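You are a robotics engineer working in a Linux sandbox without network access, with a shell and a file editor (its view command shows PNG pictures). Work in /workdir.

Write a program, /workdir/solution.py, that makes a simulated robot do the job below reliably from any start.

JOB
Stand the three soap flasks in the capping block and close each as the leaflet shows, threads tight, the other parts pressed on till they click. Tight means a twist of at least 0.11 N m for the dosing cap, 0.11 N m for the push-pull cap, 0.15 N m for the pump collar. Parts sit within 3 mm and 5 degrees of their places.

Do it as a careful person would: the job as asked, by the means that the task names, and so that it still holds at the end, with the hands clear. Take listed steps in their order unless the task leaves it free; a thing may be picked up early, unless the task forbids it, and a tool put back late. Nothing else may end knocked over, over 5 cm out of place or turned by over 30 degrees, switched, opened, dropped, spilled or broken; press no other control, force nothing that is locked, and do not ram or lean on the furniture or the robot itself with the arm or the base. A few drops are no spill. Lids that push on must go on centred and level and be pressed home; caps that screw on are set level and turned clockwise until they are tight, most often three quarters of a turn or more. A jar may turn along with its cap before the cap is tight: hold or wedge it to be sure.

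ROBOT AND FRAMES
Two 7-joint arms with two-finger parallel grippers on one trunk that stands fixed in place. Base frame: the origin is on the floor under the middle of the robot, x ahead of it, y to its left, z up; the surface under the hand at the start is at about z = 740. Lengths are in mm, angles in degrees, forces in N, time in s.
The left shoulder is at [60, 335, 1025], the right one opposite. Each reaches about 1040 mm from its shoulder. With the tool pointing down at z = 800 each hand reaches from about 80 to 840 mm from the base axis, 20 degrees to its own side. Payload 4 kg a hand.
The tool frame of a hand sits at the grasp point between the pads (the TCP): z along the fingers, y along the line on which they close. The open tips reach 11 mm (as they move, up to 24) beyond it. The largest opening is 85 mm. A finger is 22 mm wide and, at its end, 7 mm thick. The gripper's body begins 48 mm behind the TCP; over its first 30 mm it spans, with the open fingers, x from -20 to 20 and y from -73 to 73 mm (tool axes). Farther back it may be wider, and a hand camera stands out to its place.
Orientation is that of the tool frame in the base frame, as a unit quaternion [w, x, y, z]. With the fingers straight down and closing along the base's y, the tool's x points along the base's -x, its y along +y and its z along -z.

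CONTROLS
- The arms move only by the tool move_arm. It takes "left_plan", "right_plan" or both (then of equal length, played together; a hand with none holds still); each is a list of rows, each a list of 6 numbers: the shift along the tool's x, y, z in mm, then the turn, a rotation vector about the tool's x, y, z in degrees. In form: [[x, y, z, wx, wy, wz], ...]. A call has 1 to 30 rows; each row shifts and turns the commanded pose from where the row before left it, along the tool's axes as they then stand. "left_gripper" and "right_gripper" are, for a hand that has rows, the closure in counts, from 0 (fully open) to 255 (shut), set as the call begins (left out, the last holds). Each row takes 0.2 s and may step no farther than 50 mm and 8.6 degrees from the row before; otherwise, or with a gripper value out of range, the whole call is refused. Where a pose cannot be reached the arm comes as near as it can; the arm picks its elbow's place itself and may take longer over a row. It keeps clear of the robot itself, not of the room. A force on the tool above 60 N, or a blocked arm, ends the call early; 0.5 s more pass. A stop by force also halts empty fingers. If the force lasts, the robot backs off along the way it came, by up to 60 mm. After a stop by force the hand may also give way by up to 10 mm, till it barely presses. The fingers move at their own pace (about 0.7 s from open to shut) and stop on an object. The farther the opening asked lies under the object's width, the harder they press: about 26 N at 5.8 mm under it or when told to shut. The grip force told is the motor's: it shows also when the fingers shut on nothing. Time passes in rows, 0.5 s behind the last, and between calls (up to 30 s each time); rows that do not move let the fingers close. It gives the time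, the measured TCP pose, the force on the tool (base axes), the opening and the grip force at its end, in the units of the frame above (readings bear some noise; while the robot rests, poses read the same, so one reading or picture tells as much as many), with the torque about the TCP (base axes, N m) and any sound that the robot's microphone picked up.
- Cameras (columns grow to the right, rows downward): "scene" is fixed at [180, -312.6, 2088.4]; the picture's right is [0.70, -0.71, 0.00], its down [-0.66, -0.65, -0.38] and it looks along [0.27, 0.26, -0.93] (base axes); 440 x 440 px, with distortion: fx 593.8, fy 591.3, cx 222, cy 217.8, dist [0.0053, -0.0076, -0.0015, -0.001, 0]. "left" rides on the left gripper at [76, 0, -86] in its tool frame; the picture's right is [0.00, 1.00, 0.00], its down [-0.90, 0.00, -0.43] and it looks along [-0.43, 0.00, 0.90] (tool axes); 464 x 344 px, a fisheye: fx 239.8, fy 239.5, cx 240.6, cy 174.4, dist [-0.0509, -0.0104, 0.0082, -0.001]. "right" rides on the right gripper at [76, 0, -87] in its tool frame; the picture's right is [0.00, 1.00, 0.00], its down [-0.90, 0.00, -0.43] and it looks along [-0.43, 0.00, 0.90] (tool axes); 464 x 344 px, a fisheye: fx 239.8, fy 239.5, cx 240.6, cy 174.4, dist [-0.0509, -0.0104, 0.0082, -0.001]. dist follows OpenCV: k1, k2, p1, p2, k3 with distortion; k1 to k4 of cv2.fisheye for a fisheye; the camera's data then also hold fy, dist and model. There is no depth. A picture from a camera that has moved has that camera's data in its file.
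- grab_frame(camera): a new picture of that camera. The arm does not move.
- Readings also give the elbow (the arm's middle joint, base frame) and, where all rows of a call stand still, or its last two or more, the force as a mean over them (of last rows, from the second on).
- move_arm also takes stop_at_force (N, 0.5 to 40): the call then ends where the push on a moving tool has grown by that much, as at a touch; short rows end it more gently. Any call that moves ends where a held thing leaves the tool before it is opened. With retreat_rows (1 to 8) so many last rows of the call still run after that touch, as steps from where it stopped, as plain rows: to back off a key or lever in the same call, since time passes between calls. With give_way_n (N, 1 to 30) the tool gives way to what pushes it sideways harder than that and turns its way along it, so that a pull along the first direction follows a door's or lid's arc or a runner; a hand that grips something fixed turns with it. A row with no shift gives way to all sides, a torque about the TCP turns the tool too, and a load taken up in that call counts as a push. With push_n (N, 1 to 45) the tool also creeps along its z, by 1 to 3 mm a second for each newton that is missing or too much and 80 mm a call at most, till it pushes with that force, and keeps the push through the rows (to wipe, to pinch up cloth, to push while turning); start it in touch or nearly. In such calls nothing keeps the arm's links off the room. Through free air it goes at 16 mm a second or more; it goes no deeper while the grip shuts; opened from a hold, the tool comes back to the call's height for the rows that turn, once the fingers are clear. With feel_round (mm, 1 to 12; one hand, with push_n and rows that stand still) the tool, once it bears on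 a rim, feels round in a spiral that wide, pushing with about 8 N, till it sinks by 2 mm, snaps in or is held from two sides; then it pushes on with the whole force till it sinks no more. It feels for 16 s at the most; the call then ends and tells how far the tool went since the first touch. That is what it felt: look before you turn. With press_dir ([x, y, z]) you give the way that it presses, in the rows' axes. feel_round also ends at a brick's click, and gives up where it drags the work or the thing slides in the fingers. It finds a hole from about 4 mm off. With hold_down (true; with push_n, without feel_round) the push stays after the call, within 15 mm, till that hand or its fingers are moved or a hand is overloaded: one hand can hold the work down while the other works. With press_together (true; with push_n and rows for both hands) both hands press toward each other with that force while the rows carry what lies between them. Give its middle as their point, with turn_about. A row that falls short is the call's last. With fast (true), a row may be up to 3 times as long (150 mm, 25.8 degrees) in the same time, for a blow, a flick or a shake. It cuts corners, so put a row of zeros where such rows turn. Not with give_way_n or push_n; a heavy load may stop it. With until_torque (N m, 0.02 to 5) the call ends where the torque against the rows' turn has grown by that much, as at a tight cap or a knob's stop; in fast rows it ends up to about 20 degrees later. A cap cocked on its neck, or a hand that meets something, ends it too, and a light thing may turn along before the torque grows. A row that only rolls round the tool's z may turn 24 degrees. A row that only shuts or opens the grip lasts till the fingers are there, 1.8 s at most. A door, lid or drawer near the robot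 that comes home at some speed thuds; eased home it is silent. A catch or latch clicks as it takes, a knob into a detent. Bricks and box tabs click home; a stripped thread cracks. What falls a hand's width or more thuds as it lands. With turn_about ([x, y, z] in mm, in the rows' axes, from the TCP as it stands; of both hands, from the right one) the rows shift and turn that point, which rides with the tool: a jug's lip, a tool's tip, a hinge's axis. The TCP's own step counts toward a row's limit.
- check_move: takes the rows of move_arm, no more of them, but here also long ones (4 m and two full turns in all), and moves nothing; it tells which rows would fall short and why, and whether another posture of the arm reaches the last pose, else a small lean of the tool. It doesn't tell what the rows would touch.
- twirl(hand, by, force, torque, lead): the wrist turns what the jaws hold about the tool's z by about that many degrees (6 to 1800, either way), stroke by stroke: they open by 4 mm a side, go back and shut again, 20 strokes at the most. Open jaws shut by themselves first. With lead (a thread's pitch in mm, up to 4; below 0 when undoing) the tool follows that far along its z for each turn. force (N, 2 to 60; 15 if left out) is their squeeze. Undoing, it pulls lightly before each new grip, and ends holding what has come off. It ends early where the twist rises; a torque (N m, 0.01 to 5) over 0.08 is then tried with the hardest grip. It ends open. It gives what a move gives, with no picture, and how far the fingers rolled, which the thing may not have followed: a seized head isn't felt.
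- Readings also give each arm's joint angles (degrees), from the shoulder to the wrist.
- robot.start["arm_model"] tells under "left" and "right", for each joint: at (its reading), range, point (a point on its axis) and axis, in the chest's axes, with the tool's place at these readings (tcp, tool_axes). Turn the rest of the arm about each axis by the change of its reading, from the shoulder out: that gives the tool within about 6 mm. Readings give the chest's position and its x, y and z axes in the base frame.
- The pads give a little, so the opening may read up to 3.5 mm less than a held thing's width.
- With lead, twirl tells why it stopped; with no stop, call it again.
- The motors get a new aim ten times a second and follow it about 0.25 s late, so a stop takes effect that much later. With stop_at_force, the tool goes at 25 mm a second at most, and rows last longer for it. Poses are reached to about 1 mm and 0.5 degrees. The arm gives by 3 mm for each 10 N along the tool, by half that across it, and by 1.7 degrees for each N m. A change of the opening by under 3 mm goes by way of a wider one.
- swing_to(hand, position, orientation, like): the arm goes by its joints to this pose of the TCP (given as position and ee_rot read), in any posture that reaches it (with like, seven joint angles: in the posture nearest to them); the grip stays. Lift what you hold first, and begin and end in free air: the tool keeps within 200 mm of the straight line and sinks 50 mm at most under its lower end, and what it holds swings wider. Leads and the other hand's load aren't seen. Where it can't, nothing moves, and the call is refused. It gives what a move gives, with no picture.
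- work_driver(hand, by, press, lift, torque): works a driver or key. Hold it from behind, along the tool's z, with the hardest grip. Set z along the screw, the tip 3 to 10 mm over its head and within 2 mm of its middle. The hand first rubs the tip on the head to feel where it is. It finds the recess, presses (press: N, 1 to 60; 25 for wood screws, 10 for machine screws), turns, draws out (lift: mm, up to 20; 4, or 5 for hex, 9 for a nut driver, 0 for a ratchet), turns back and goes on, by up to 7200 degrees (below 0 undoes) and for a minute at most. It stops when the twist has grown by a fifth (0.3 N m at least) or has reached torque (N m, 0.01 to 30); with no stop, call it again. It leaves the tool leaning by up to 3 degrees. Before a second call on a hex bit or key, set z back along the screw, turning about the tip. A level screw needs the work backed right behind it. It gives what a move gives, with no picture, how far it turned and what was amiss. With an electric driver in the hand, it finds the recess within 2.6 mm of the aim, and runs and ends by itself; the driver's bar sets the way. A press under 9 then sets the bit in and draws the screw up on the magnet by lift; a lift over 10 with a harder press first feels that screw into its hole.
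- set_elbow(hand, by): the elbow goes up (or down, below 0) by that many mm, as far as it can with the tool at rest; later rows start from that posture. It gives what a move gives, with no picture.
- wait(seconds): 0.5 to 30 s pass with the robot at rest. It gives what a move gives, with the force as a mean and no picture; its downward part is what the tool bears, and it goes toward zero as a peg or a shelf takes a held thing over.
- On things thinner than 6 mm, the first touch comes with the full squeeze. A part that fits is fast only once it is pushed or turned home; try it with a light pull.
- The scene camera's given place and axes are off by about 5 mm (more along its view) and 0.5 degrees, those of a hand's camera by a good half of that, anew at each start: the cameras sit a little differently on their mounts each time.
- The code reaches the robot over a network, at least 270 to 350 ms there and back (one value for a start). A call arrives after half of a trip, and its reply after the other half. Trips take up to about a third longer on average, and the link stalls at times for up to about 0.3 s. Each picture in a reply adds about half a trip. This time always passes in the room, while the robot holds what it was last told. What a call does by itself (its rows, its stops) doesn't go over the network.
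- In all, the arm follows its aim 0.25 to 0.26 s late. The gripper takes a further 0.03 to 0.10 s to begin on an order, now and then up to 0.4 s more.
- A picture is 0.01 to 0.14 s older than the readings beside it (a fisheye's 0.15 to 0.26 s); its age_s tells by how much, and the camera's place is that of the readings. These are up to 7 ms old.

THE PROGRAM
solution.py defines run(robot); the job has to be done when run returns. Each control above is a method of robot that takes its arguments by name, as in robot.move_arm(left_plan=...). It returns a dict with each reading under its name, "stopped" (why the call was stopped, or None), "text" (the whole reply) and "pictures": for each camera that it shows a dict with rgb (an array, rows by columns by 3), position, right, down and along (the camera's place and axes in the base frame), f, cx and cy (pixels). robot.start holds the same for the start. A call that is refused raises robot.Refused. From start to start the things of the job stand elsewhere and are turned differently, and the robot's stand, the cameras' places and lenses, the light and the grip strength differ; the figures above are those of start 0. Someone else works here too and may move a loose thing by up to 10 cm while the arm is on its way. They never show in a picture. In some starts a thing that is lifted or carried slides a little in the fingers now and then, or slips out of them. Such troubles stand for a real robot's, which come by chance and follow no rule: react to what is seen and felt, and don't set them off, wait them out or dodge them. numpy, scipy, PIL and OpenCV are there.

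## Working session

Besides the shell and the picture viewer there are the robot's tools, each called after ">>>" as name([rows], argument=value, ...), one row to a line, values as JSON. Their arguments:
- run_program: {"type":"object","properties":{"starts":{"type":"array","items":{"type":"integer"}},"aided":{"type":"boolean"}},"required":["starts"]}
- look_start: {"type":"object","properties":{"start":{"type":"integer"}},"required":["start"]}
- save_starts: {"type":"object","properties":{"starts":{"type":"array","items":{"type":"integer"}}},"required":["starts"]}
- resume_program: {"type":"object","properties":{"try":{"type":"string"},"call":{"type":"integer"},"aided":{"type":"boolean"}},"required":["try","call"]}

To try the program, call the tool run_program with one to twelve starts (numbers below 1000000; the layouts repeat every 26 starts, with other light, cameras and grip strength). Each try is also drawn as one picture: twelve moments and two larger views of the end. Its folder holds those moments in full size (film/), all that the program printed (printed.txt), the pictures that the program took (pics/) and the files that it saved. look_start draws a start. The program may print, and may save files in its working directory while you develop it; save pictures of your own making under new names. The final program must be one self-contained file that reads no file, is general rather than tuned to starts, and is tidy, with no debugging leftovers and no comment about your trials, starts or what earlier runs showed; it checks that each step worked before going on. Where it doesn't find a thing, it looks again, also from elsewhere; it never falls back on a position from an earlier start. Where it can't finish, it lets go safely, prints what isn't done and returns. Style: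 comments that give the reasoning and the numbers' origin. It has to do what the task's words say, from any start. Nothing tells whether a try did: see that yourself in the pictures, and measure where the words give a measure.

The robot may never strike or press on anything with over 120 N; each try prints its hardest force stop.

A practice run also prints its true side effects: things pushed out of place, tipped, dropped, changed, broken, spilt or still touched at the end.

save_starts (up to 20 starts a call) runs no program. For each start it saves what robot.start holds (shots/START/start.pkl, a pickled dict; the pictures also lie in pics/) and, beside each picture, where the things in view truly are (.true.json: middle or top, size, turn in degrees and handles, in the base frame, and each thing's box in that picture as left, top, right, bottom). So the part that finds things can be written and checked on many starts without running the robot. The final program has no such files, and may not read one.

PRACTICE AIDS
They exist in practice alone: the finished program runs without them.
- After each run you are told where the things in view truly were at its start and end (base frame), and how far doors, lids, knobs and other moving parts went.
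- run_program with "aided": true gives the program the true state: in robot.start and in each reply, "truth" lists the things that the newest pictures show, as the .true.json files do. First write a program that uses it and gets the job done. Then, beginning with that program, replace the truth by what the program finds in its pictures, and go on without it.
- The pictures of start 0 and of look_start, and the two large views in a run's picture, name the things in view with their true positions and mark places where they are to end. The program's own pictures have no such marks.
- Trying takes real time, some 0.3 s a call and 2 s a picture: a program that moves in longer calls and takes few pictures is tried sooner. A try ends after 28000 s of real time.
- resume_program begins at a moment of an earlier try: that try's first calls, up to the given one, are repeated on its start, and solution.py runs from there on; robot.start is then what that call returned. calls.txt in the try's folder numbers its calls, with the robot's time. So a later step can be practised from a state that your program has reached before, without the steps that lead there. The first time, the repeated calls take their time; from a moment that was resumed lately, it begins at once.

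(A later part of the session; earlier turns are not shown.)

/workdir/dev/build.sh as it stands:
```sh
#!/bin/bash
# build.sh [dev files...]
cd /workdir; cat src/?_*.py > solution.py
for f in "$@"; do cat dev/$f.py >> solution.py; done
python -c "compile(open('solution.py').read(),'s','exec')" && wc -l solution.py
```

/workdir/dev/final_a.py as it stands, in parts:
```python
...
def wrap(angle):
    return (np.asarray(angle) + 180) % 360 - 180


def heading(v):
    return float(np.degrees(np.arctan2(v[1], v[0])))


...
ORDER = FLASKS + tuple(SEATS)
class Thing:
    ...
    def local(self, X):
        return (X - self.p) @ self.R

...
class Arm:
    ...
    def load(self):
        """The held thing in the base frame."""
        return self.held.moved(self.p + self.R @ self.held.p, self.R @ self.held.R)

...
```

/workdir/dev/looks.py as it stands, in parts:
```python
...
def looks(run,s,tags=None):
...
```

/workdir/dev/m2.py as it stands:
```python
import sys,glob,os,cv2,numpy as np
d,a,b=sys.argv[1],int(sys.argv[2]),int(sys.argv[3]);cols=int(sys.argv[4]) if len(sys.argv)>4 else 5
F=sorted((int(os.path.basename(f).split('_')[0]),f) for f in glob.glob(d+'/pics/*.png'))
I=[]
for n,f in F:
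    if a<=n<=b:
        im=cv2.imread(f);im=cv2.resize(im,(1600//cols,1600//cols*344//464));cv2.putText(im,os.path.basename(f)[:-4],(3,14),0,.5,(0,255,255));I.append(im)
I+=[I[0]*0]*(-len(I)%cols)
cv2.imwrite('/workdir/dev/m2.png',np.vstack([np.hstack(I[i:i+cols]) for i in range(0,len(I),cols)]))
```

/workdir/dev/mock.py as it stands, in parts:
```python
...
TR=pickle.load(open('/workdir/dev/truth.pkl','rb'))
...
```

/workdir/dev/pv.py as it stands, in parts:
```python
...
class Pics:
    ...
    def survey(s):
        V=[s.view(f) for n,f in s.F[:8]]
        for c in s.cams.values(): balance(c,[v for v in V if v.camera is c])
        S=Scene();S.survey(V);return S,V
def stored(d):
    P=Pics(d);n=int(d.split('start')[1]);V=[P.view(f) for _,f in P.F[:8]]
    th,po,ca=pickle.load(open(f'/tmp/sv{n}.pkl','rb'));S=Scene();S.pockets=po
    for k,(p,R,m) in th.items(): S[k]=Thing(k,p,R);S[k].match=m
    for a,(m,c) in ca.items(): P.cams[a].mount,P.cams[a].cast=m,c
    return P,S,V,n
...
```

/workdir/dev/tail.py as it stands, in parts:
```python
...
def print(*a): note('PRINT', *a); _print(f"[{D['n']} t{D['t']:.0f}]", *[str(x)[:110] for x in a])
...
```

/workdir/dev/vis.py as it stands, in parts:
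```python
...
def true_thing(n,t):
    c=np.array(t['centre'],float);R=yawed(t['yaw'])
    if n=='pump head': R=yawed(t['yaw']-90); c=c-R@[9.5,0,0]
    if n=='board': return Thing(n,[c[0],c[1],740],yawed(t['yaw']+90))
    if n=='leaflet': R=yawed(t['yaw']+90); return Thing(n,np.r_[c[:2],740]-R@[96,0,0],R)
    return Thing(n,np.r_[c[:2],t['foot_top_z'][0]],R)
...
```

```bash
cd /workdir; dev/build.sh; grep -v " \. " runs/045_start232/trace.txt | cut -c1-220; grep snap runs/045_start232/trace.txt | cut -c1-250; cd dev; python - <<'EOF'
import pickle,numpy as np
np.set_printoptions(precision=1,suppress=True)
last=None
for l in pickle.load(open('/workdir/runs/045_start232/looks.pkl','rb')):
    if 'pump head' in l['scene']:
        p,R,m=l['scene']['pump head'];s=f"{p} tilt {np.degrees(np.arccos(np.clip(R[2,2],-1,1))):.0f} spout {R[:,0]} m {m:.2f}"
        if s!=last: print(l['n'],l['tag'],s)
        last=s
EOF
cd ..; python dev/m2.py runs/045_start232 0 2000 8
```

```text
2196 solution.py
32 t1246 == MOUNT pump head
32 t1246 PICK pump head right lean 36/44 cost 20 open 29 from [ 427.5 -145.2  764. ] tilt 180 to [ 471.8 -140.   756.5] held [-1.2  0.  13.8]
35 t1255 TRACK pump head None None
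35 t1255 PRINT pump head: the pump head is not where it was
66 t1344 == MOUNT pump head
66 t1344 PICK pump head right lean 36/44 cost 21 open 29 from [ 427.2 -145.7  764. ] tilt 180 to [ 471.8 -140.   756.5] held [-1.2  0.  13.8]
69 t1352 TRACK pump head None None
88 t1407 PICK pump head right lean 1/72 cost 38 open 29 from [ 478.4 -139.8  747. ] tilt 73 to [659.8 -34.4 887. ] held [ 1.3 -0.  23.4]
91 t1416 TRACK pump head match 0.52 None
103 t1444 TRACK pump head None None
108 t1458 TRACK pump head match 0.66 None
114 t1474 TWIST 66
119 t1479 TRACK pump head match 0.89 None
124 t1489 TWIST 28
129 t1494 TRACK pump head match 0.89 None
130 t1498 PRINT The three flasks stand in the block and are closed.
130 t1498 END cpu 17
99 t1440  . mo r bear_down<set_on 30 [640.9, -24.3, 894.7] e [ 0.9 -0.1 11.8] F [-0.2, -0.4, 1.7] Tz 0.01 w 16.0 40.6 snap stopped in row 29 (right hand): the force on the tool changed by as much as was asked; the commanded pose now  
1 _do [ 450. -100.  740.] tilt 0 spout [1. 0. 0.] m 1.00
26 close_ups [ 425.8 -131.4  747. ] tilt 73 spout [ 0.9 -0.3 -0.3] m 0.31
35 sight [ 427.5 -145.2  764. ] tilt 180 spout [-0.9 -0.3  0. ] m 0.34
59 close_ups [ 428.  -131.5  747. ] tilt 73 spout [ 0.8 -0.5 -0.3] m 0.32
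69 sight [ 427.2 -145.7  764. ] tilt 180 spout [-0.9 -0.3  0. ] m 0.36
82 close_ups [ 471.8 -140.   756.5] tilt 100 spout [ 0.1  1.  -0.3] m 0.00
91 sight [ 478.4 -139.8  747. ] tilt 73 spout [-0.1  1.  -0.3] m 0.50
103 confirm [660.7 -34.6 887. ] tilt 1 spout [-0.2 -1.   0. ] m 0.00
119 confirm [659.8 -34.5 887.1] tilt 1 spout [-0.9 -0.4  0. ] m 0.00
129 confirm [659.7 -34.7 887.4] tilt 1 spout [-1.  0. -0.] m 0.00
```

View /workdir/dev/m2.png

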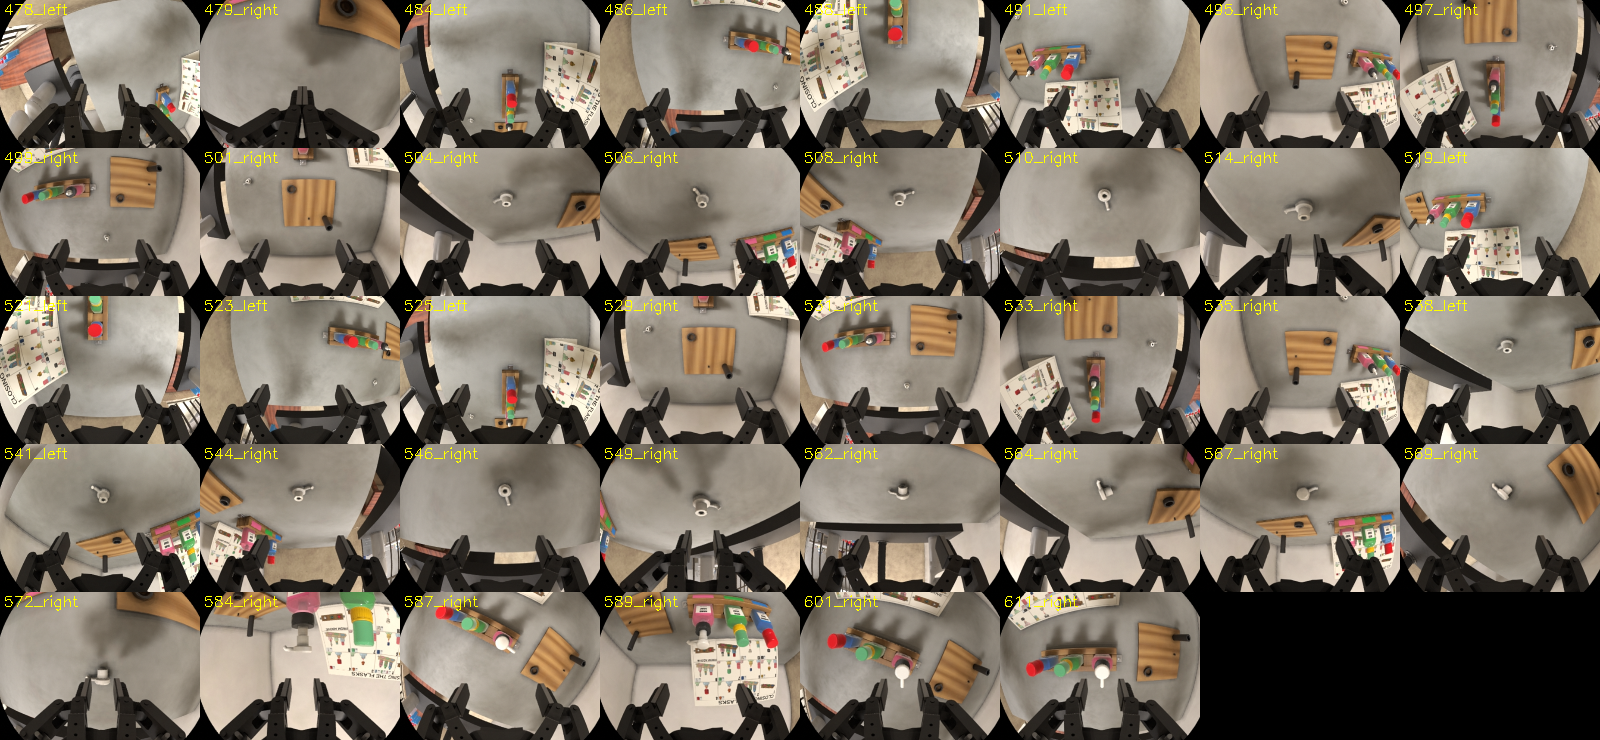

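```bash
cd /workdir/dev; cat > t21.py <<'EOF'
from pv import *
from multiprocessing import Pool
def one(d):
    _,O,_,n=stored(d);t0=time.time();S,V=Pics(d).survey();T=true_thing('leaflet',TR[n%26]['leaflet']);x=S['leaflet']
    out=f'{n} {time.time()-t0:.0f}s leaflet {T.local(x.p)[:2]} {wrap(heading(x.R[:,0])-heading(T.R[:,0])):.1f} min {min(S[k].match for k in ORDER):.2f}'
    for k in ORDER:
        e=np.linalg.norm(S[k].middle-O[k].middle)
        if e>1 or abs(S[k].tilt-O[k].tilt)>2: out+=f' [{k} {e:.1f} {O[k].tilt:.0f}/{O[k].match:.2f}>{S[k].tilt:.0f}/{S[k].match:.2f}]'
    return out
for r in Pool(2).imap(one,D): print(r,flush=True)
EOF
timeout 560 python t21.py
```

```text
212 29s leaflet [ 1.5 -0.6] -0.3 min 0.63
213 23s leaflet [-0.9  0.5] -0.6 min 0.65
214 24s leaflet [-1.4 -1.2] 0.2 min 0.57
215 20s leaflet [-0.1  0.3] -0.2 min 0.59
216 23s leaflet [0.2 5.2] 0.3 min 0.52
217 23s leaflet [-1.   0.6] -0.3 min 0.60
218 27s leaflet [-0.3 -0.5] 0.3 min 0.64
219 20s leaflet [-1.1  1. ] -0.2 min 0.60
220 24s leaflet [-0.6  0.4] -0.1 min 0.61
221 19s leaflet [0.1 3. ] -0.3 min 0.53
222 25s leaflet [-1.1  1.5] -0.2 min 0.59
223 20s leaflet [0.9 6.4] -0.1 min 0.65
224 23s leaflet [-1.4  5.8] -0.6 min 0.55
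225 22s leaflet [0.9 1.8] -0.4 min 0.56
226 29s leaflet [-0.5 -0.6] 0.3 min 0.58
227 31s leaflet [-0.3 -1.1] 0.4 min 0.58
228 35s leaflet [-0.9  0.7] -0.1 min 0.56
229 33s leaflet [-1.4 -0.1] -0.2 min 0.61
230 28s leaflet [-1.3  2.1] -0.6 min 0.44
231 27s leaflet [ 0.8 -3.1] 0.2 min 0.55
232 29s leaflet [-0.8  1.3] 0.5 min 0.51
233 24s leaflet [0.1 8.6] -0.4 min 0.51
234 23s leaflet [-1.5  0.1] -0.1 min 0.49
235 24s leaflet [0.8 2.3] -0.4 min 0.60
```

```bash
cd /workdir; cat > dev/cl.py <<'EOF'
import sys
L=[l.split() for l in open(f'/workdir/runs/{sys.argv[1]}/calls.txt') if l[0].isdigit()]
s='';n=0
for l in L:
    k={'move_arm':'m','swing_to':'s','grab_frame':'G','wait':'w'}.get(l[3],'?')
    if k=='G': n+=1
    if int(l[0])%50==1: s+=f'\n{l[0]} t{l[1]} pic{n} '
    s+=k
print(s)
EOF
python dev/cl.py 044_start225; python dev/cl.py 044_start226; python dev/m2.py runs/044_start225 330 2000 6
```

```text
1 t1.0 pic0 mmmsGsGsGsGsmsGsGsGsGssGsssGsssGsGsGsGsGsGsGsGsGsG
51 t181.4 pic20 mssGsmmmsssmmmmsmsGsmmmssssmmmGsGsmmmssssmmmGmsGsm
101 t291.8 pic26 mmsssmmmsmsGsmmmsssmmmGsmsGmsmsGsGsGsGsmsGsGsGsGss
151 t426.0 pic38 GsGsGsGmsGsmmmsssmmmGmssGsmmmsssmmmmmsmmmmsmmmmsmm
201 t551.9 pic44 mmmmmmmsmsGsmmmssssmmmwmsmmmwmsmmmwmsmmmmsssmmmmms
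251 t659.6 pic45 mmmmsmmmmmmmmmmssGsmmmsssmmmmsGssGsGsGsmsGsmmmsssm
301 t779.8 pic51 mmmsGsGssGsGmsGsmmmsssmmmGmssGsmmmsssmmmGmsGsmmmss
351 t896.2 pic60 smmmGmssGsmmmsssmmwmsmmmwmsmmmwmsmmmwmsmmmwmsmmmwm
401 t986.2 pic62 smmmwmsmmmwmsmmmwmmwmssmmmmsmsGsGsGsGsmsGsGsGsGssG
451 t1109.5 pic71 sGssGsGmsGsmmmsssmmmwmsmmmwmsmmmwmsmmmmssssmmmmmsm
501 t1236.7 pic75 mmmsmmmmmmmmmsssGsmmmsssmmmmGssmmmmmmmGs

1 t0.9 pic0 mmmsGsGsGsGsmsGsGsGsGssGsGsGsGsGssGsGsGmssGsmmmsss
51 t168.7 pic17 mmmmssGsmmmsssmmmsmsGsmmmssmmmGsGsmmmssssmmmGsmsGs
101 t278.6 pic23 mmmssssmmmGsmsGsmmmsssmmmGsmsGsmmmsssmmmmsGsGsGsGs
151 t384.1 pic31 msGsmmmsssmmmmsGsGssGsGsmsGsmmmsssmmmmmsmmmmsmmmms
201 t529.7 pic37 mmmmmmmmmsmsGsmmmsssmmmmsmssmmmmmsmmmmsmmmmmmmmmmm
251 t640.6 pic38 ssGsmmmsssmmmGmssGsmmmsssmmmmGsmsGsmmmsssmmmGmssGs
301 t733.8 pic45 mmmsssmmmmsssmmmmmsmmmmsmmmmmmmmmmmmssGmsmsGsGsGsG
351 t868.2 pic50 smsGsGsGsGssGssGssGsGmsssGsmmmsssssssmmmmGmsGsGmss
401 t1012.7 pic62 mmmmmmmGs
```

View /workdir/dev/m2.png

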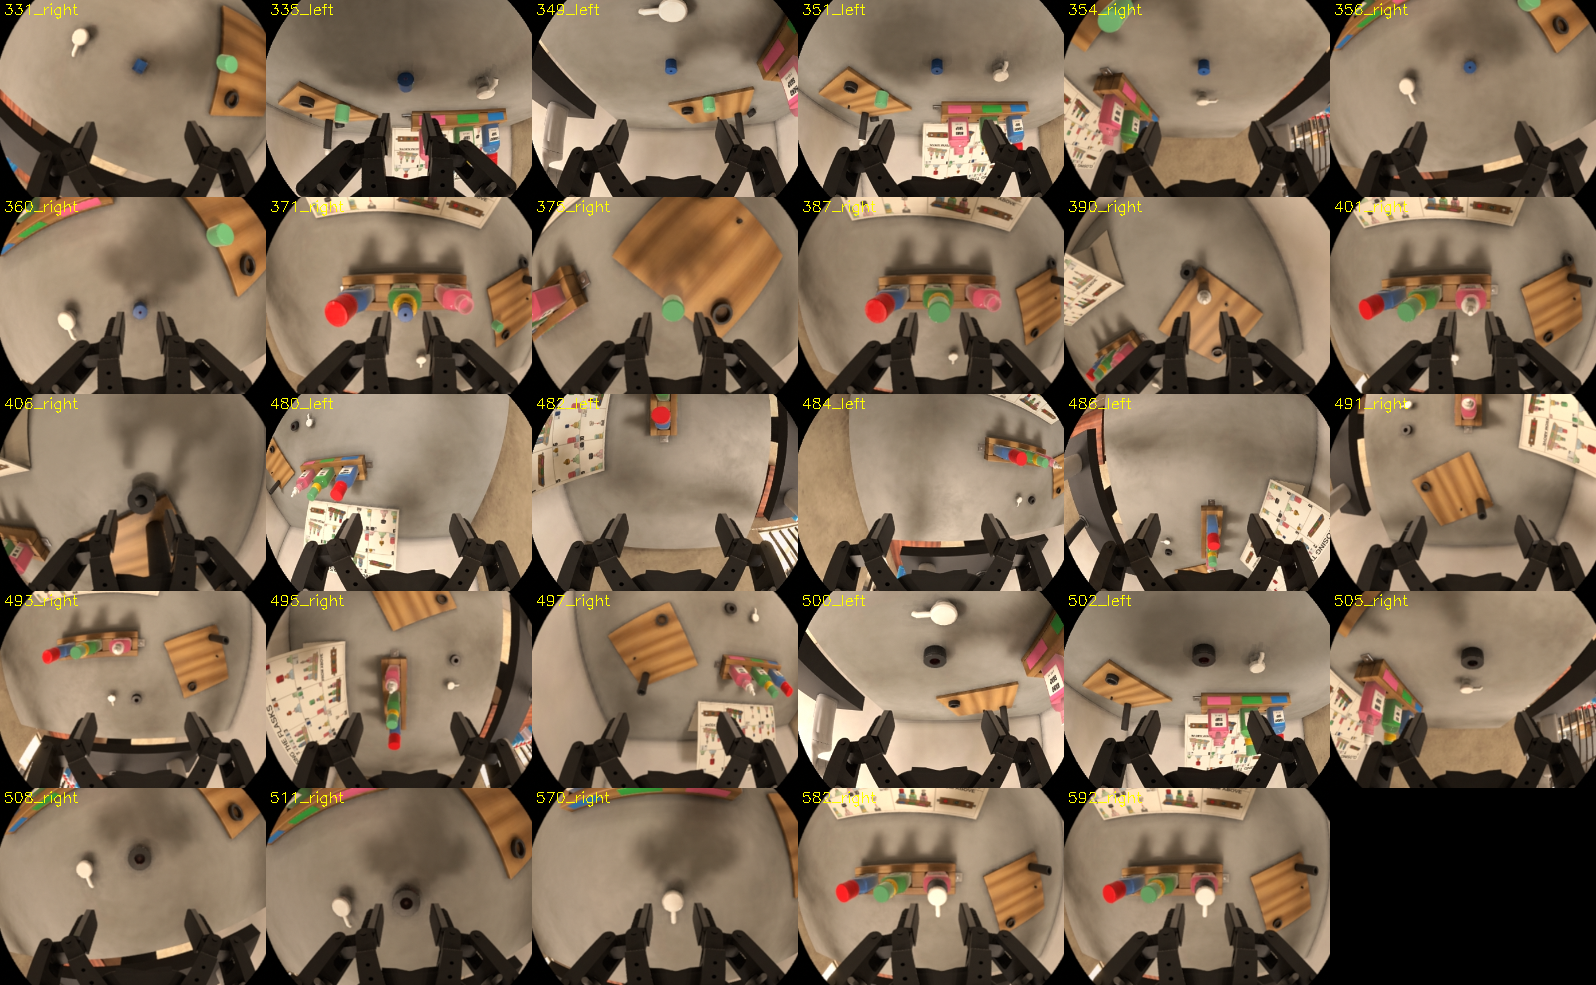

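```bash
cd /workdir; dev/build.sh; cp solution.py dev/final_b.py; cp -r src dev/src_b; diff dev/final_a.py solution.py; md5sum solution.py; grep -c "DEV ONLY" solution.py
```

```text
2196 solution.py
307c307,310
<         """The pixels that show the leaflet, whose drawings have the parts' own colours. Its ends are known to 12 mm."""
---
>         """The pixels that show the leaflet, whose paper and drawings have the parts' own colours.
> 
>         Its ends are known to 12 mm, and its foot blurs over 4 mm.
>         """
313c316
<             self.maps['leaflet'] = (np.abs(hit[..., 1]) < 222) & (hit[..., 2] > 0) & (hit[..., 2] < 268)
---
>             self.maps['leaflet'] = (np.abs(hit[..., 1]) < 222) & (hit[..., 2] > -4) & (hit[..., 2] < 268)
779a783,796
>     def footed(self, views, leaflet):
>         """The leaflet, moved to where its foot shows best as a step from the bench up to the brighter paper.
> 
>         Shadows leave its outline unsure by up to 15 mm and 4 degrees, and its margin could then pass for a white part.
>         """
>         guesses = [leaflet.moved(leaflet.at([x, 0, 0]), leaflet.R @ yawed(yaw))
>                    for x in range(-26, 27, 2) for yaw in np.arange(-7, 7.1, 0.5)]
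>         paper, bench = ([[x, y, z] for y in range(-190, 191, 10)] for x, z in ((3.5, 3), (-1, 0)))
>         X, steps = np.array([guess.at([paper, bench]) for guess in guesses]), 0.0
>         for view in views:
>             level, ok = view.sample(np.log(view.rgb.min(2) + 8), X)
>             steps = steps + np.sum(np.clip(level[:, 0] - level[:, 1], -0.6, 0.6) * ok.all(1), 1)
>         return guesses[np.argmax(steps)]
> 
805c822,827
<         return fit(self.aimed(views, rough), views, TURNING, screens, (1.5, 0))
---
>         return self.plausible(fit(self.aimed(views, rough), views, TURNING, screens, (1.5, 0)))
> 
>     def plausible(self, thing):
>         """The thing, with no match left if it is within the leaflet: its outline has then caught the margin or a drawing."""
>         thing.match *= self['leaflet'].distance(thing.middle) > 3
>         return thing
828,829c850,854
<         upright, spot = max(((self.standing(views, name, spot), spot) for spot in spots), key=lambda pair: pair[0].match)
<         fallen = self.fallen(views, name, upright.heart if name in PARTS else spots[0])
---
>         upright = best_of([self.standing(views, name, spot) for spot in spots])
>         places = [upright.heart] * (name in PARTS)
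>         if name in FLASKS or np.linalg.norm(upright.heart - spots[0]) > 25:  # fallen, it may fit badly as if it stood
>             places.append(spots[0])
>         fallen = best_of([self.fallen(views, name, place) for place in places])
849a875
>         self['leaflet'] = self.footed(views, fit(self['leaflet'], views, TURNING, softness=(3,)))
894c920
<         if askew.match > thing.match + margin and angle_between(askew.R[:, 2], thing.R[:, 2]) > 6:
---
>         if self.plausible(askew).match > thing.match + margin and angle_between(askew.R[:, 2], thing.R[:, 2]) > 6:
896,897d921
<         if self['leaflet'].distance(thing.middle) < 3:  # what the outline has caught is the leaflet's margin or a drawing
<             thing.match = 0.0
1700,1701d1723
<         for arm in self.arms:
<             self.park(arm)
1703a1726,1727
>             for arm in self.arms:
>                 self.park(arm)
9363502aa793d506ea550a37a0a3bf5e  solution.py
0
```

>>> run_program(starts=[236,237,238,239,240,241,242,243,244,245,246,247])

```text
start 236: the program ran to its end; ended at 801 s after 314 calls; force stops 0; side effects: none; picture: runs/046_start236/film.png
truly, at the start (base frame, mm): laundry soap flask middle [758.0, 361.0, 800.0], turned -147.0 degrees; dish soap flask middle [698.0, 189.0, 800.0], turned 116.0 degrees; hand soap flask middle [621.0, 321.0, 800.0], turned -78.0 degrees; pump body middle [701.0, -359.0, 811.0], turned -90.0 degrees; pouring insert middle [491.0, -368.0, 753.0], turned -46.0 degrees; dosing cap middle [699.0, -121.0, 760.0], turned 37.0 degrees; push-pull cap middle [653.0, -484.0, 758.0], turned 162.0 degrees; push-pull nozzle middle [486.0, -297.0, 749.0], turned 99.0 degrees; dust cover middle [466.0, -60.0, 754.0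], turned -56.0 degrees; pump collar middle [856.0, -193.0, 749.0], turned 6.0 degrees; pump head middle [606.0, -351.0, 762.0], turned 104.0 degrees; closure leaflet middle [858.0, 76.0, 873.0], turned -93.0 degrees; closure board middle [633.0, -297.0, 789.0], turned -90.0 degrees
truly, at the end (base frame, mm): laundry soap flask middle [610.0, 85.0, 808.0], turned -90.0 degrees; dish soap flask middle [611.0, -1.0, 808.0], turned 90.0 degrees; hand soap flask middle [611.0, -84.0, 808.0], turned -90.0 degrees; pump body middle [611.0, -85.0, 841.0], turned -61.0 degrees; dosing cap middle [610.0, 85.0, 874.0], turned -113.0 degrees; push-pull cap middle [611.0, -1.0, 871.0], turned 4.0 degrees; push-pull nozzle middle [611.0, -1.0, 885.0], turned 133.0 degrees; dust cover middle [611.0, -1.0, 886.0], turned -53.0 degrees; pump collar middle [611.0, -84.0, 864.0], turned 168.0 degrees; pump head middle [601.0, -85.0, 899.0], turned -90.0 degrees; closure board middle [633.0, -297.0, 789.0], turned -90.0 degrees
push-pull cap: the push-pull cap is not where it was
The three flasks stand in the block and are closed.

start 237: the program ran to its end; ended at 948 s after 404 calls; force stops 0; side effects: none; picture: runs/046_start237/film.png
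truly, at the start (base frame, mm): laundry soap flask middle [598.0, 317.0, 800.0], turned 62.0 degrees; dish soap flask middle [606.0, 217.0, 800.0], turned -32.0 degrees; hand soap flask middle [550.0, -37.0, 800.0], turned -91.0 degrees; pump body middle [751.0, -359.0, 811.0], turned -90.0 degrees; pouring insert middle [545.0, -354.0, 753.0], turned -146.0 degrees; dosing cap middle [836.0, -314.0, 757.0], turned 83.0 degrees; push-pull cap middle [649.0, -293.0, 768.0], turned -105.0 degrees; push-pull nozzle middle [601.0, -79.0, 749.0], turned -126.0 degrees; dust cover middle [502.0, -177.0, 754.0], turned 75.0 degrees; pump collar middle [593.0, -475.0, 749.0], turned -101.0 degrees; pump head middle [445.0, -90.0, 752.0], turned 110.0 degrees; closure board middle [683.0, -297.0, 789.0], turned -90.0 degrees; closure leaflet middle [816.0, 69.0, 873.0], turned -88.0 degrees
truly, at the end (base frame, mm): laundry soap flask middle [660.0, 86.0, 808.0], turned 90.0 degrees; dish soap flask middle [660.0, 1.0, 808.0], turned -90.0 degrees; hand soap flask middle [660.0, -84.0, 808.0], turned -91.0 degrees; pump body middle [660.0, -85.0, 841.0], turned -76.0 degrees; dosing cap middle [660.0, 86.0, 874.0], turned 148.0 degrees; push-pull cap middle [660.0, 1.0, 871.0], turned 132.0 degrees; push-pull nozzle middle [660.0, 1.0, 885.0], turned -100.0 degrees; dust cover middle [660.0, 1.0, 886.0], turned 91.0 degrees; pump collar middle [660.0, -84.0, 864.0], turned 97.0 degrees; pump head middle [650.0, -84.0, 899.0], turned -92.0 degrees; closure board middle [683.0, -297.0, 789.0], turned -90.0 degrees
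pink flask: the pink flask slipped out of the fingers
pink flask: the pink flask slid so far that the fingers hold it by another part
The three flasks stand in the block and are closed.

start 238: the program ran to its end; ended at 1151 s after 453 calls; force stops 0; side effects: none; picture: runs/046_start238/film.png
truly, at the start (base frame, mm): laundry soap flask middle [691.0, 201.0, 800.0], turned -111.0 degrees; dish soap flask middle [629.0, 404.0, 800.0], turned -145.0 degrees; hand soap flask middle [587.0, 129.0, 800.0], turned 122.0 degrees; pump body middle [794.0, -385.0, 811.0], turned -94.0 degrees; pouring insert middle [616.0, 33.0, 753.0], turned 45.0 degrees; dosing cap middle [796.0, -113.0, 760.0], turned 96.0 degrees; push-pull cap middle [531.0, -295.0, 758.0], turned 177.0 degrees; push-pull nozzle middle [524.0, -23.0, 749.0], turned 117.0 degrees; dust cover middle [753.0, -257.0, 764.0], turned 179.0 degrees; pump collar middle [888.0, -263.0, 749.0], turned -76.0 degrees; pump head middle [682.0, -284.0, 762.0], turned -89.0 degrees; closure board middle [731.0, -318.0, 789.0], turned -94.0 degrees
truly, at the end (base frame, mm): laundry soap flask middle [711.0, 85.0, 808.0], turned -90.0 degrees; dish soap flask middle [710.0, 1.0, 808.0], turned 89.0 degrees; hand soap flask middle [710.0, -85.0, 808.0], turned 89.0 degrees; pump body middle [711.0, -85.0, 841.0], turned -61.0 degrees; dosing cap middle [711.0, 85.0, 874.0], turned 85.0 degrees; push-pull cap middle [710.0, 1.0, 871.0], turned 68.0 degrees; dust cover middle [710.0, 1.0, 886.0], turned -167.0 degrees; pump collar middle [710.0, -85.0, 864.0], turned 108.0 degrees; pump head middle [701.0, -85.0, 899.0], turned -90.0 degrees
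blue flask: the dosing cap slipped out of the fingers
dosing cap: the dosing cap slipped out of the fingers
pump: the pump slipped out of the fingers
The three flasks stand in the block and are closed.

start 239: the program ran to its end; ended at 817 s after 311 calls; force stops 0; side effects: none; picture: runs/046_start239/film.png
truly, at the start (base frame, mm): laundry soap flask middle [672.0, 270.0, 800.0], turned -123.0 degrees; dish soap flask middle [714.0, 442.0, 800.0], turned -149.0 degrees; hand soap flask middle [421.0, 321.0, 800.0], turned -145.0 degrees; pump body middle [746.0, -318.0, 811.0], turned -93.0 degrees; pouring insert middle [579.0, 114.0, 753.0], turned -112.0 degrees; dosing cap middle [587.0, -334.0, 770.0], turned 110.0 degrees; push-pull cap middle [895.0, -388.0, 758.0], turned -26.0 degrees; push-pull nozzle middle [928.0, -202.0, 749.0], turned 176.0 degrees; dust cover middle [583.0, 18.0, 754.0], turned -16.0 degrees; pump collar middle [485.0, -289.0, 749.0], turned -147.0 degrees; pump head middle [638.0, -112.0, 752.0], turned -123.0 degrees; closure board middle [681.0, -253.0, 789.0], turned -93.0 degrees
truly, at the end (base frame, mm): laundry soap flask middle [659.0, 134.0, 808.0], turned -90.0 degrees; dish soap flask middle [661.0, 50.0, 808.0], turned 89.0 degrees; hand soap flask middle [661.0, -35.0, 808.0], turned -90.0 degrees; pump body middle [660.0, -35.0, 841.0], turned -64.0 degrees; dosing cap middle [659.0, 134.0, 874.0], turned 9.0 degrees; push-pull cap middle [661.0, 50.0, 871.0], turned -126.0 degrees; dust cover middle [661.0, 50.0, 886.0], turned -24.0 degrees; pump collar middle [661.0, -35.0, 864.0], turned 75.0 degrees; pump head middle [651.0, -35.0, 899.0], turned -90.0 degrees; closure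 board middle [681.0, -253.0, 789.0], turned -93.0 degrees
push-pull cap: the push-pull cap is not where it was
The three flasks stand in the block and are closed.

start 240: the program ran to its end; ended at 740 s after 305 calls; force stops 0; side effects: none; picture: runs/046_start240/film.png
truly, at the start (base frame, mm): laundry soap flask middle [648.0, 391.0, 800.0], turned 21.0 degrees; dish soap flask middle [494.0, 226.0, 800.0], turned -126.0 degrees; hand soap flask middle [565.0, 169.0, 800.0], turned 95.0 degrees; pump body middle [737.0, -248.0, 811.0], turned -94.0 degrees; pouring insert middle [523.0, -231.0, 753.0], turned 113.0 degrees; dosing cap middle [750.0, 28.0, 760.0], turned -128.0 degrees; push-pull cap middle [943.0, -220.0, 758.0], turned -157.0 degrees; push-pull nozzle middle [745.0, -30.0, 749.0], turned -42.0 degrees; dust cover middle [542.0, -21.0, 754.0], turned -54.0 degrees; pump collar middle [536.0, 73.0, 749.0], turned 60.0 degrees; pump head middle [614.0, -253.0, 762.0], turned 118.0 degrees; closure board middle [673.0, -181.0, 789.0], turned -94.0 degrees
truly, at the end (base frame, mm): laundry soap flask middle [661.0, 185.0, 808.0], turned 90.0 degrees; dish soap flask middle [661.0, 100.0, 808.0], turned -91.0 degrees; hand soap flask middle [660.0, 15.0, 808.0], turned 89.0 degrees; pump body middle [660.0, 15.0, 841.0], turned -81.0 degrees; dosing cap middle [661.0, 185.0, 874.0], turned 69.0 degrees; push-pull cap middle [661.0, 100.0, 871.0], turned 80.0 degrees; dust cover middle [661.0, 100.0, 886.0], turned -39.0 degrees; pump collar middle [660.0, 15.0, 864.0], turned -133.0 degrees; pump head middle [650.0, 15.0, 899.0], turned -89.0 degrees
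insert: the insert is not where it was
The three flasks stand in the block and are closed.

start 241: the program ran to its end; ended at 645 s after 268 calls; force stops 0; side effects: none; picture: runs/046_start241/film.png
truly, at the start (base frame, mm): laundry soap flask middle [670.0, 291.0, 800.0], turned -74.0 degrees; dish soap flask middle [518.0, 162.0, 800.0], turned 177.0 degrees; hand soap flask middle [674.0, 401.0, 800.0], turned 179.0 degrees; pump body middle [751.0, -359.0, 811.0], turned -90.0 degrees; pouring insert middle [702.0, -286.0, 763.0], turned 34.0 degrees; dosing cap middle [837.0, -266.0, 760.0], turned 93.0 degrees; push-pull cap middle [529.0, 47.0, 758.0], turned -120.0 degrees; push-pull nozzle middle [481.0, -322.0, 749.0], turned -137.0 degrees; dust cover middle [849.0, -332.0, 754.0], turned 27.0 degrees; pump collar middle [769.0, -103.0, 749.0], turned -167.0 degrees; pump head middle [513.0, -251.0, 752.0], turned 27.0 degrees; closure board middle [683.0, -297.0, 789.0], turned -90.0 degrees
truly, at the end (base frame, mm): laundry soap flask middle [660.0, 84.0, 808.0], turned -90.0 degrees; dish soap flask middle [660.0, -1.0, 808.0], turned 89.0 degrees; hand soap flask middle [660.0, -85.0, 808.0], turned 90.0 degrees; pump body middle [660.0, -85.0, 841.0], turned -75.0 degrees; dosing cap middle [660.0, 84.0, 874.0], turned -61.0 degrees; push-pull cap middle [660.0, -1.0, 871.0], turned 55.0 degrees; push-pull nozzle middle [660.0, -1.0, 885.0], turned -78.0 degrees; dust cover middle [660.0, -1.0, 886.0], turned 58.0 degrees; pump collar middle [660.0, -85.0, 864.0], turned 2.0 degrees; pump head middle [651.0, -85.0, 899.0], turned -90.0 degrees; closure board middle [682.0, -297.0, 789.0], turned -90.0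 degrees
The three flasks stand in the block and are closed.

start 242: the program ran to its end; ended at 738 s after 299 calls; force stops 0; side effects: none; picture: runs/046_start242/film.png
truly, at the start (base frame, mm): laundry soap flask middle [550.0, 255.0, 800.0], turned -136.0 degrees; dish soap flask middle [516.0, 489.0, 800.0], turned 129.0 degrees; hand soap flask middle [719.0, 423.0, 800.0], turned 44.0 degrees; pump body middle [751.0, -259.0, 811.0], turned -90.0 degrees; pouring insert middle [634.0, -70.0, 753.0], turned -35.0 degrees; dosing cap middle [572.0, 154.0, 760.0], turned -61.0 degrees; push-pull cap middle [447.0, 126.0, 758.0], turned -118.0 degrees; push-pull nozzle middle [742.0, 104.0, 749.0], turned -49.0 degrees; dust cover middle [662.0, -188.0, 764.0], turned -71.0 degrees; pump collar middle [846.0, -138.0, 749.0], turned 98.0 degrees; pump head middle [520.0, -307.0, 752.0], turned 3.0 degrees; closure board middle [683.0, -197.0, 789.0], turned -90.0 degrees
truly, at the end (base frame, mm): laundry soap flask middle [660.0, 185.0, 808.0], turned -90.0 degrees; dish soap flask middle [661.0, 101.0, 808.0], turned 90.0 degrees; hand soap flask middle [660.0, 15.0, 808.0], turned -91.0 degrees; pump body middle [660.0, 15.0, 841.0], turned -63.0 degrees; dosing cap middle [660.0, 185.0, 874.0], turned 109.0 degrees; push-pull cap middle [661.0, 101.0, 871.0], turned 14.0 degrees; dust cover middle [661.0, 101.0, 886.0], turned -42.0 degrees; pump collar middle [660.0, 15.0, 864.0], turned -87.0 degrees; pump head middle [650.0, 15.0, 899.0], turned -88.0 degrees
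dosing cap: the dosing cap is not where it was
The three flasks stand in the block and are closed.

start 243: the program ran to its end; ended at 879 s after 320 calls; force stops 0; side effects: none; picture: runs/046_start243/film.png
truly, at the start (base frame, mm): laundry soap flask middle [420.0, 357.0, 800.0], turned -125.0 degrees; dish soap flask middle [760.0, 431.0, 800.0], turned -143.0 degrees; hand soap flask middle [597.0, 453.0, 800.0], turned -94.0 degrees; pump body middle [701.0, -309.0, 811.0], turned -90.0 degrees; pouring insert middle [696.0, 27.0, 753.0], turned 49.0 degrees; dosing cap middle [435.0, -168.0, 760.0], turned 16.0 degrees; push-pull cap middle [535.0, -388.0, 758.0], turned 151.0 degrees; push-pull nozzle middle [615.0, 40.0, 757.0], turned -147.0 degrees; dust cover middle [857.0, -158.0, 754.0], turned 52.0 degrees; pump collar middle [461.0, 88.0, 749.0], turned -27.0 degrees; pump head middle [693.0, -446.0, 752.0], turned -65.0 degrees; closure board middle [633.0, -247.0, 789.0], turned -90.0 degrees; closure leaflet middle [864.0, 112.0, 873.0], turned -89.0 degrees
truly, at the end (base frame, mm): laundry soap flask middle [610.0, 135.0, 808.0], turned -91.0 degrees; dish soap flask middle [611.0, 50.0, 808.0], turned 90.0 degrees; hand soap flask middle [610.0, -34.0, 808.0], turned -91.0 degrees; pump body middle [610.0, -34.0, 841.0], turned -77.0 degrees; dosing cap middle [610.0, 135.0, 874.0], turned -137.0 degrees; push-pull cap middle [611.0, 50.0, 871.0], turned -12.0 degrees; push-pull nozzle middle [611.0, 50.0, 885.0], turned -145.0 degrees; dust cover middle [611.0, 50.0, 886.0], turned 111.0 degrees; pump collar middle [610.0, -34.0, 864.0], turned 135.0 degrees; pump head middle [601.0, -34.0, 899.0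], turned -89.0 degrees; closure board middle [632.0, -247.0, 789.0], turned -90.0 degrees
insert: the insert is not where it was
The three flasks stand in the block and are closed.

start 244: the program ran to its end; ended at 1138 s after 439 calls; force stops 0; side effects: none; picture: runs/046_start244/film.png
truly, at the start (base frame, mm): laundry soap flask middle [673.0, 282.0, 800.0], turned 150.0 degrees; dish soap flask middle [714.0, 545.0, 800.0], turned 98.0 degrees; hand soap flask middle [552.0, 65.0, 800.0], turned -40.0 degrees; pump body middle [715.0, -304.0, 811.0], turned -89.0 degrees; pouring insert middle [507.0, -175.0, 751.0], turned 143.0 degrees; dosing cap middle [531.0, -1.0, 760.0], turned -177.0 degrees; push-pull cap middle [633.0, -190.0, 768.0], turned -105.0 degrees; push-pull nozzle middle [733.0, 61.0, 749.0], turned -60.0 degrees; dust cover middle [752.0, -98.0, 754.0], turned 144.0 degrees; pump collar middle [642.0, -426.0, 749.0], turned 88.0 degrees; pump head middle [628.0, -333.0, 762.0], turned 97.0 degrees; closure board middle [646.0, -243.0, 789.0], turned -89.0 degrees
truly, at the end (base frame, mm): laundry soap flask middle [660.0, 135.0, 808.0], turned 90.0 degrees; dish soap flask middle [660.0, 49.0, 808.0], turned 90.0 degrees; hand soap flask middle [660.0, -34.0, 808.0], turned -90.0 degrees; pump body middle [660.0, -35.0, 841.0], turned -65.0 degrees; dosing cap middle [660.0, 135.0, 874.0], turned 19.0 degrees; push-pull cap middle [660.0, 49.0, 871.0], turned 31.0 degrees; push-pull nozzle middle [660.0, 49.0, 885.0], turned 139.0 degrees; dust cover middle [660.0, 49.0, 886.0], turned 157.0 degrees; pump collar middle [660.0, -34.0, 864.0], turned -74.0 degrees; pump head middle [650.0,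 -35.0, 899.0], turned -89.0 degrees; closure board middle [646.0, -243.0, 789.0], turned -89.0 degrees
insert: the insert is not where it was
nozzle: the nozzle slipped out of the fingers
The three flasks stand in the block and are closed.

start 245: the program ran to its end; ended at 954 s after 379 calls; force stops 0; side effects: none; picture: runs/046_start245/film.png
truly, at the start (base frame, mm): laundry soap flask middle [675.0, 203.0, 800.0], turned -51.0 degrees; dish soap flask middle [522.0, 204.0, 800.0], turned -152.0 degrees; hand soap flask middle [556.0, 378.0, 800.0], turned -71.0 degrees; pump body middle [691.0, -347.0, 811.0], turned -86.0 degrees; pouring insert middle [466.0, -356.0, 753.0], turned -165.0 degrees; dosing cap middle [832.0, -463.0, 760.0], turned -137.0 degrees; push-pull cap middle [444.0, -49.0, 758.0], turned 91.0 degrees; push-pull nozzle middle [424.0, -413.0, 749.0], turned 154.0 degrees; dust cover middle [827.0, -330.0, 754.0], turned 98.0 degrees; pump collar middle [489.0, 9.0, 749.0], turned -64.0 degrees; pump head middle [612.0, -193.0, 762.0], turned -122.0 degrees; closure board middle [619.0, -289.0, 789.0], turned -86.0 degrees
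truly, at the end (base frame, mm): laundry soap flask middle [610.0, 85.0, 808.0], turned -90.0 degrees; dish soap flask middle [610.0, 0.0, 808.0], turned -90.0 degrees; hand soap flask middle [611.0, -86.0, 808.0], turned -90.0 degrees; pump body middle [610.0, -85.0, 841.0], turned -57.0 degrees; dosing cap middle [610.0, 85.0, 874.0], turned 84.0 degrees; push-pull cap middle [610.0, 0.0, 871.0], turned -149.0 degrees; dust cover middle [610.0, 0.0, 886.0], turned 124.0 degrees; pump collar middle [611.0, -86.0, 864.0], turned 101.0 degrees; pump head middle [600.0, -85.0, 899.0], turned -90.0 degrees; closure board middle [619.0, -289.0, 789.0], turned -87.0 degrees
insert: the insert is not where it was
insert: the insert slipped out of the fingers
pump head: the pump head slid so far that the fingers hold it by another part
pump head: the pump head slipped out of the fingers
The three flasks stand in the block and are closed.

start 246: the program ran to its end; ended at 853 s after 352 calls; force stops 0; side effects: none; picture: runs/046_start246/film.png
truly, at the start (base frame, mm): laundry soap flask middle [742.0, 204.0, 800.0], turned 14.0 degrees; dish soap flask middle [539.0, 174.0, 800.0], turned 157.0 degrees; hand soap flask middle [561.0, 60.0, 800.0], turned -44.0 degrees; pump body middle [751.0, -309.0, 811.0], turned -90.0 degrees; pouring insert middle [707.0, -94.0, 753.0], turned 124.0 degrees; dosing cap middle [928.0, -297.0, 760.0], turned 31.0 degrees; push-pull cap middle [631.0, -276.0, 768.0], turned -108.0 degrees; push-pull nozzle middle [557.0, -74.0, 749.0], turned 94.0 degrees; dust cover middle [485.0, -6.0, 754.0], turned -99.0 degrees; pump collar middle [538.0, -320.0, 749.0], turned 45.0 degrees; pump head middle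 [771.0, -26.0, 752.0], turned -62.0 degrees; closure board middle [683.0, -247.0, 789.0], turned -90.0 degrees
truly, at the end (base frame, mm): laundry soap flask middle [660.0, 136.0, 808.0], turned -90.0 degrees; dish soap flask middle [660.0, 50.0, 808.0], turned 89.0 degrees; hand soap flask middle [660.0, -34.0, 808.0], turned -90.0 degrees; pump body middle [660.0, -34.0, 841.0], turned -61.0 degrees; dosing cap middle [660.0, 136.0, 874.0], turned -94.0 degrees; push-pull cap middle [660.0, 50.0, 871.0], turned 88.0 degrees; dust cover middle [660.0, 50.0, 886.0], turned -81.0 degrees; pump collar middle [660.0, -34.0, 864.0], turned -114.0 degrees; pump head middle [650.0, -35.0, 899.0], turned -89.0 degrees; closure board middle [683.0, -247.0, 789.0], turned -90.0 degrees
blue flask: the pump head is not where it was
The three flasks stand in the block and are closed.

start 247: the program ran to its end; ended at 687 s after 279 calls; force stops 0; side effects: none; picture: runs/046_start247/film.png
truly, at the start (base frame, mm): laundry soap flask middle [704.0, 407.0, 800.0], turned -171.0 degrees; dish soap flask middle [648.0, 519.0, 800.0], turned -113.0 degrees; hand soap flask middle [516.0, 289.0, 800.0], turned 82.0 degrees; pump body middle [768.0, -291.0, 811.0], turned -87.0 degrees; pouring insert middle [554.0, -19.0, 753.0], turned -97.0 degrees; dosing cap middle [682.0, -216.0, 770.0], turned -179.0 degrees; push-pull cap middle [768.0, 93.0, 758.0], turned -170.0 degrees; push-pull nozzle middle [790.0, -326.0, 759.0], turned -128.0 degrees; dust cover middle [500.0, 71.0, 754.0], turned -98.0 degrees; pump collar middle [583.0, 50.0, 749.0], turned -63.0 degrees; pump head middle [501.0, -156.0, 752.0], turned -137.0 degrees
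truly, at the end (base frame, mm): laundry soap flask middle [660.0, 184.0, 808.0], turned 89.0 degrees; dish soap flask middle [660.0, 101.0, 808.0], turned -90.0 degrees; hand soap flask middle [660.0, 16.0, 808.0], turned 90.0 degrees; pump body middle [660.0, 15.0, 841.0], turned -57.0 degrees; dosing cap middle [660.0, 184.0, 874.0], turned 87.0 degrees; push-pull cap middle [660.0, 101.0, 871.0], turned -42.0 degrees; dust cover middle [660.0, 101.0, 886.0], turned -91.0 degrees; pump collar middle [660.0, 16.0, 864.0], turned 97.0 degrees; pump head middle [651.0, 15.0, 899.0], turned -89.0 degrees
The three flasks stand in the block and are closed.
```

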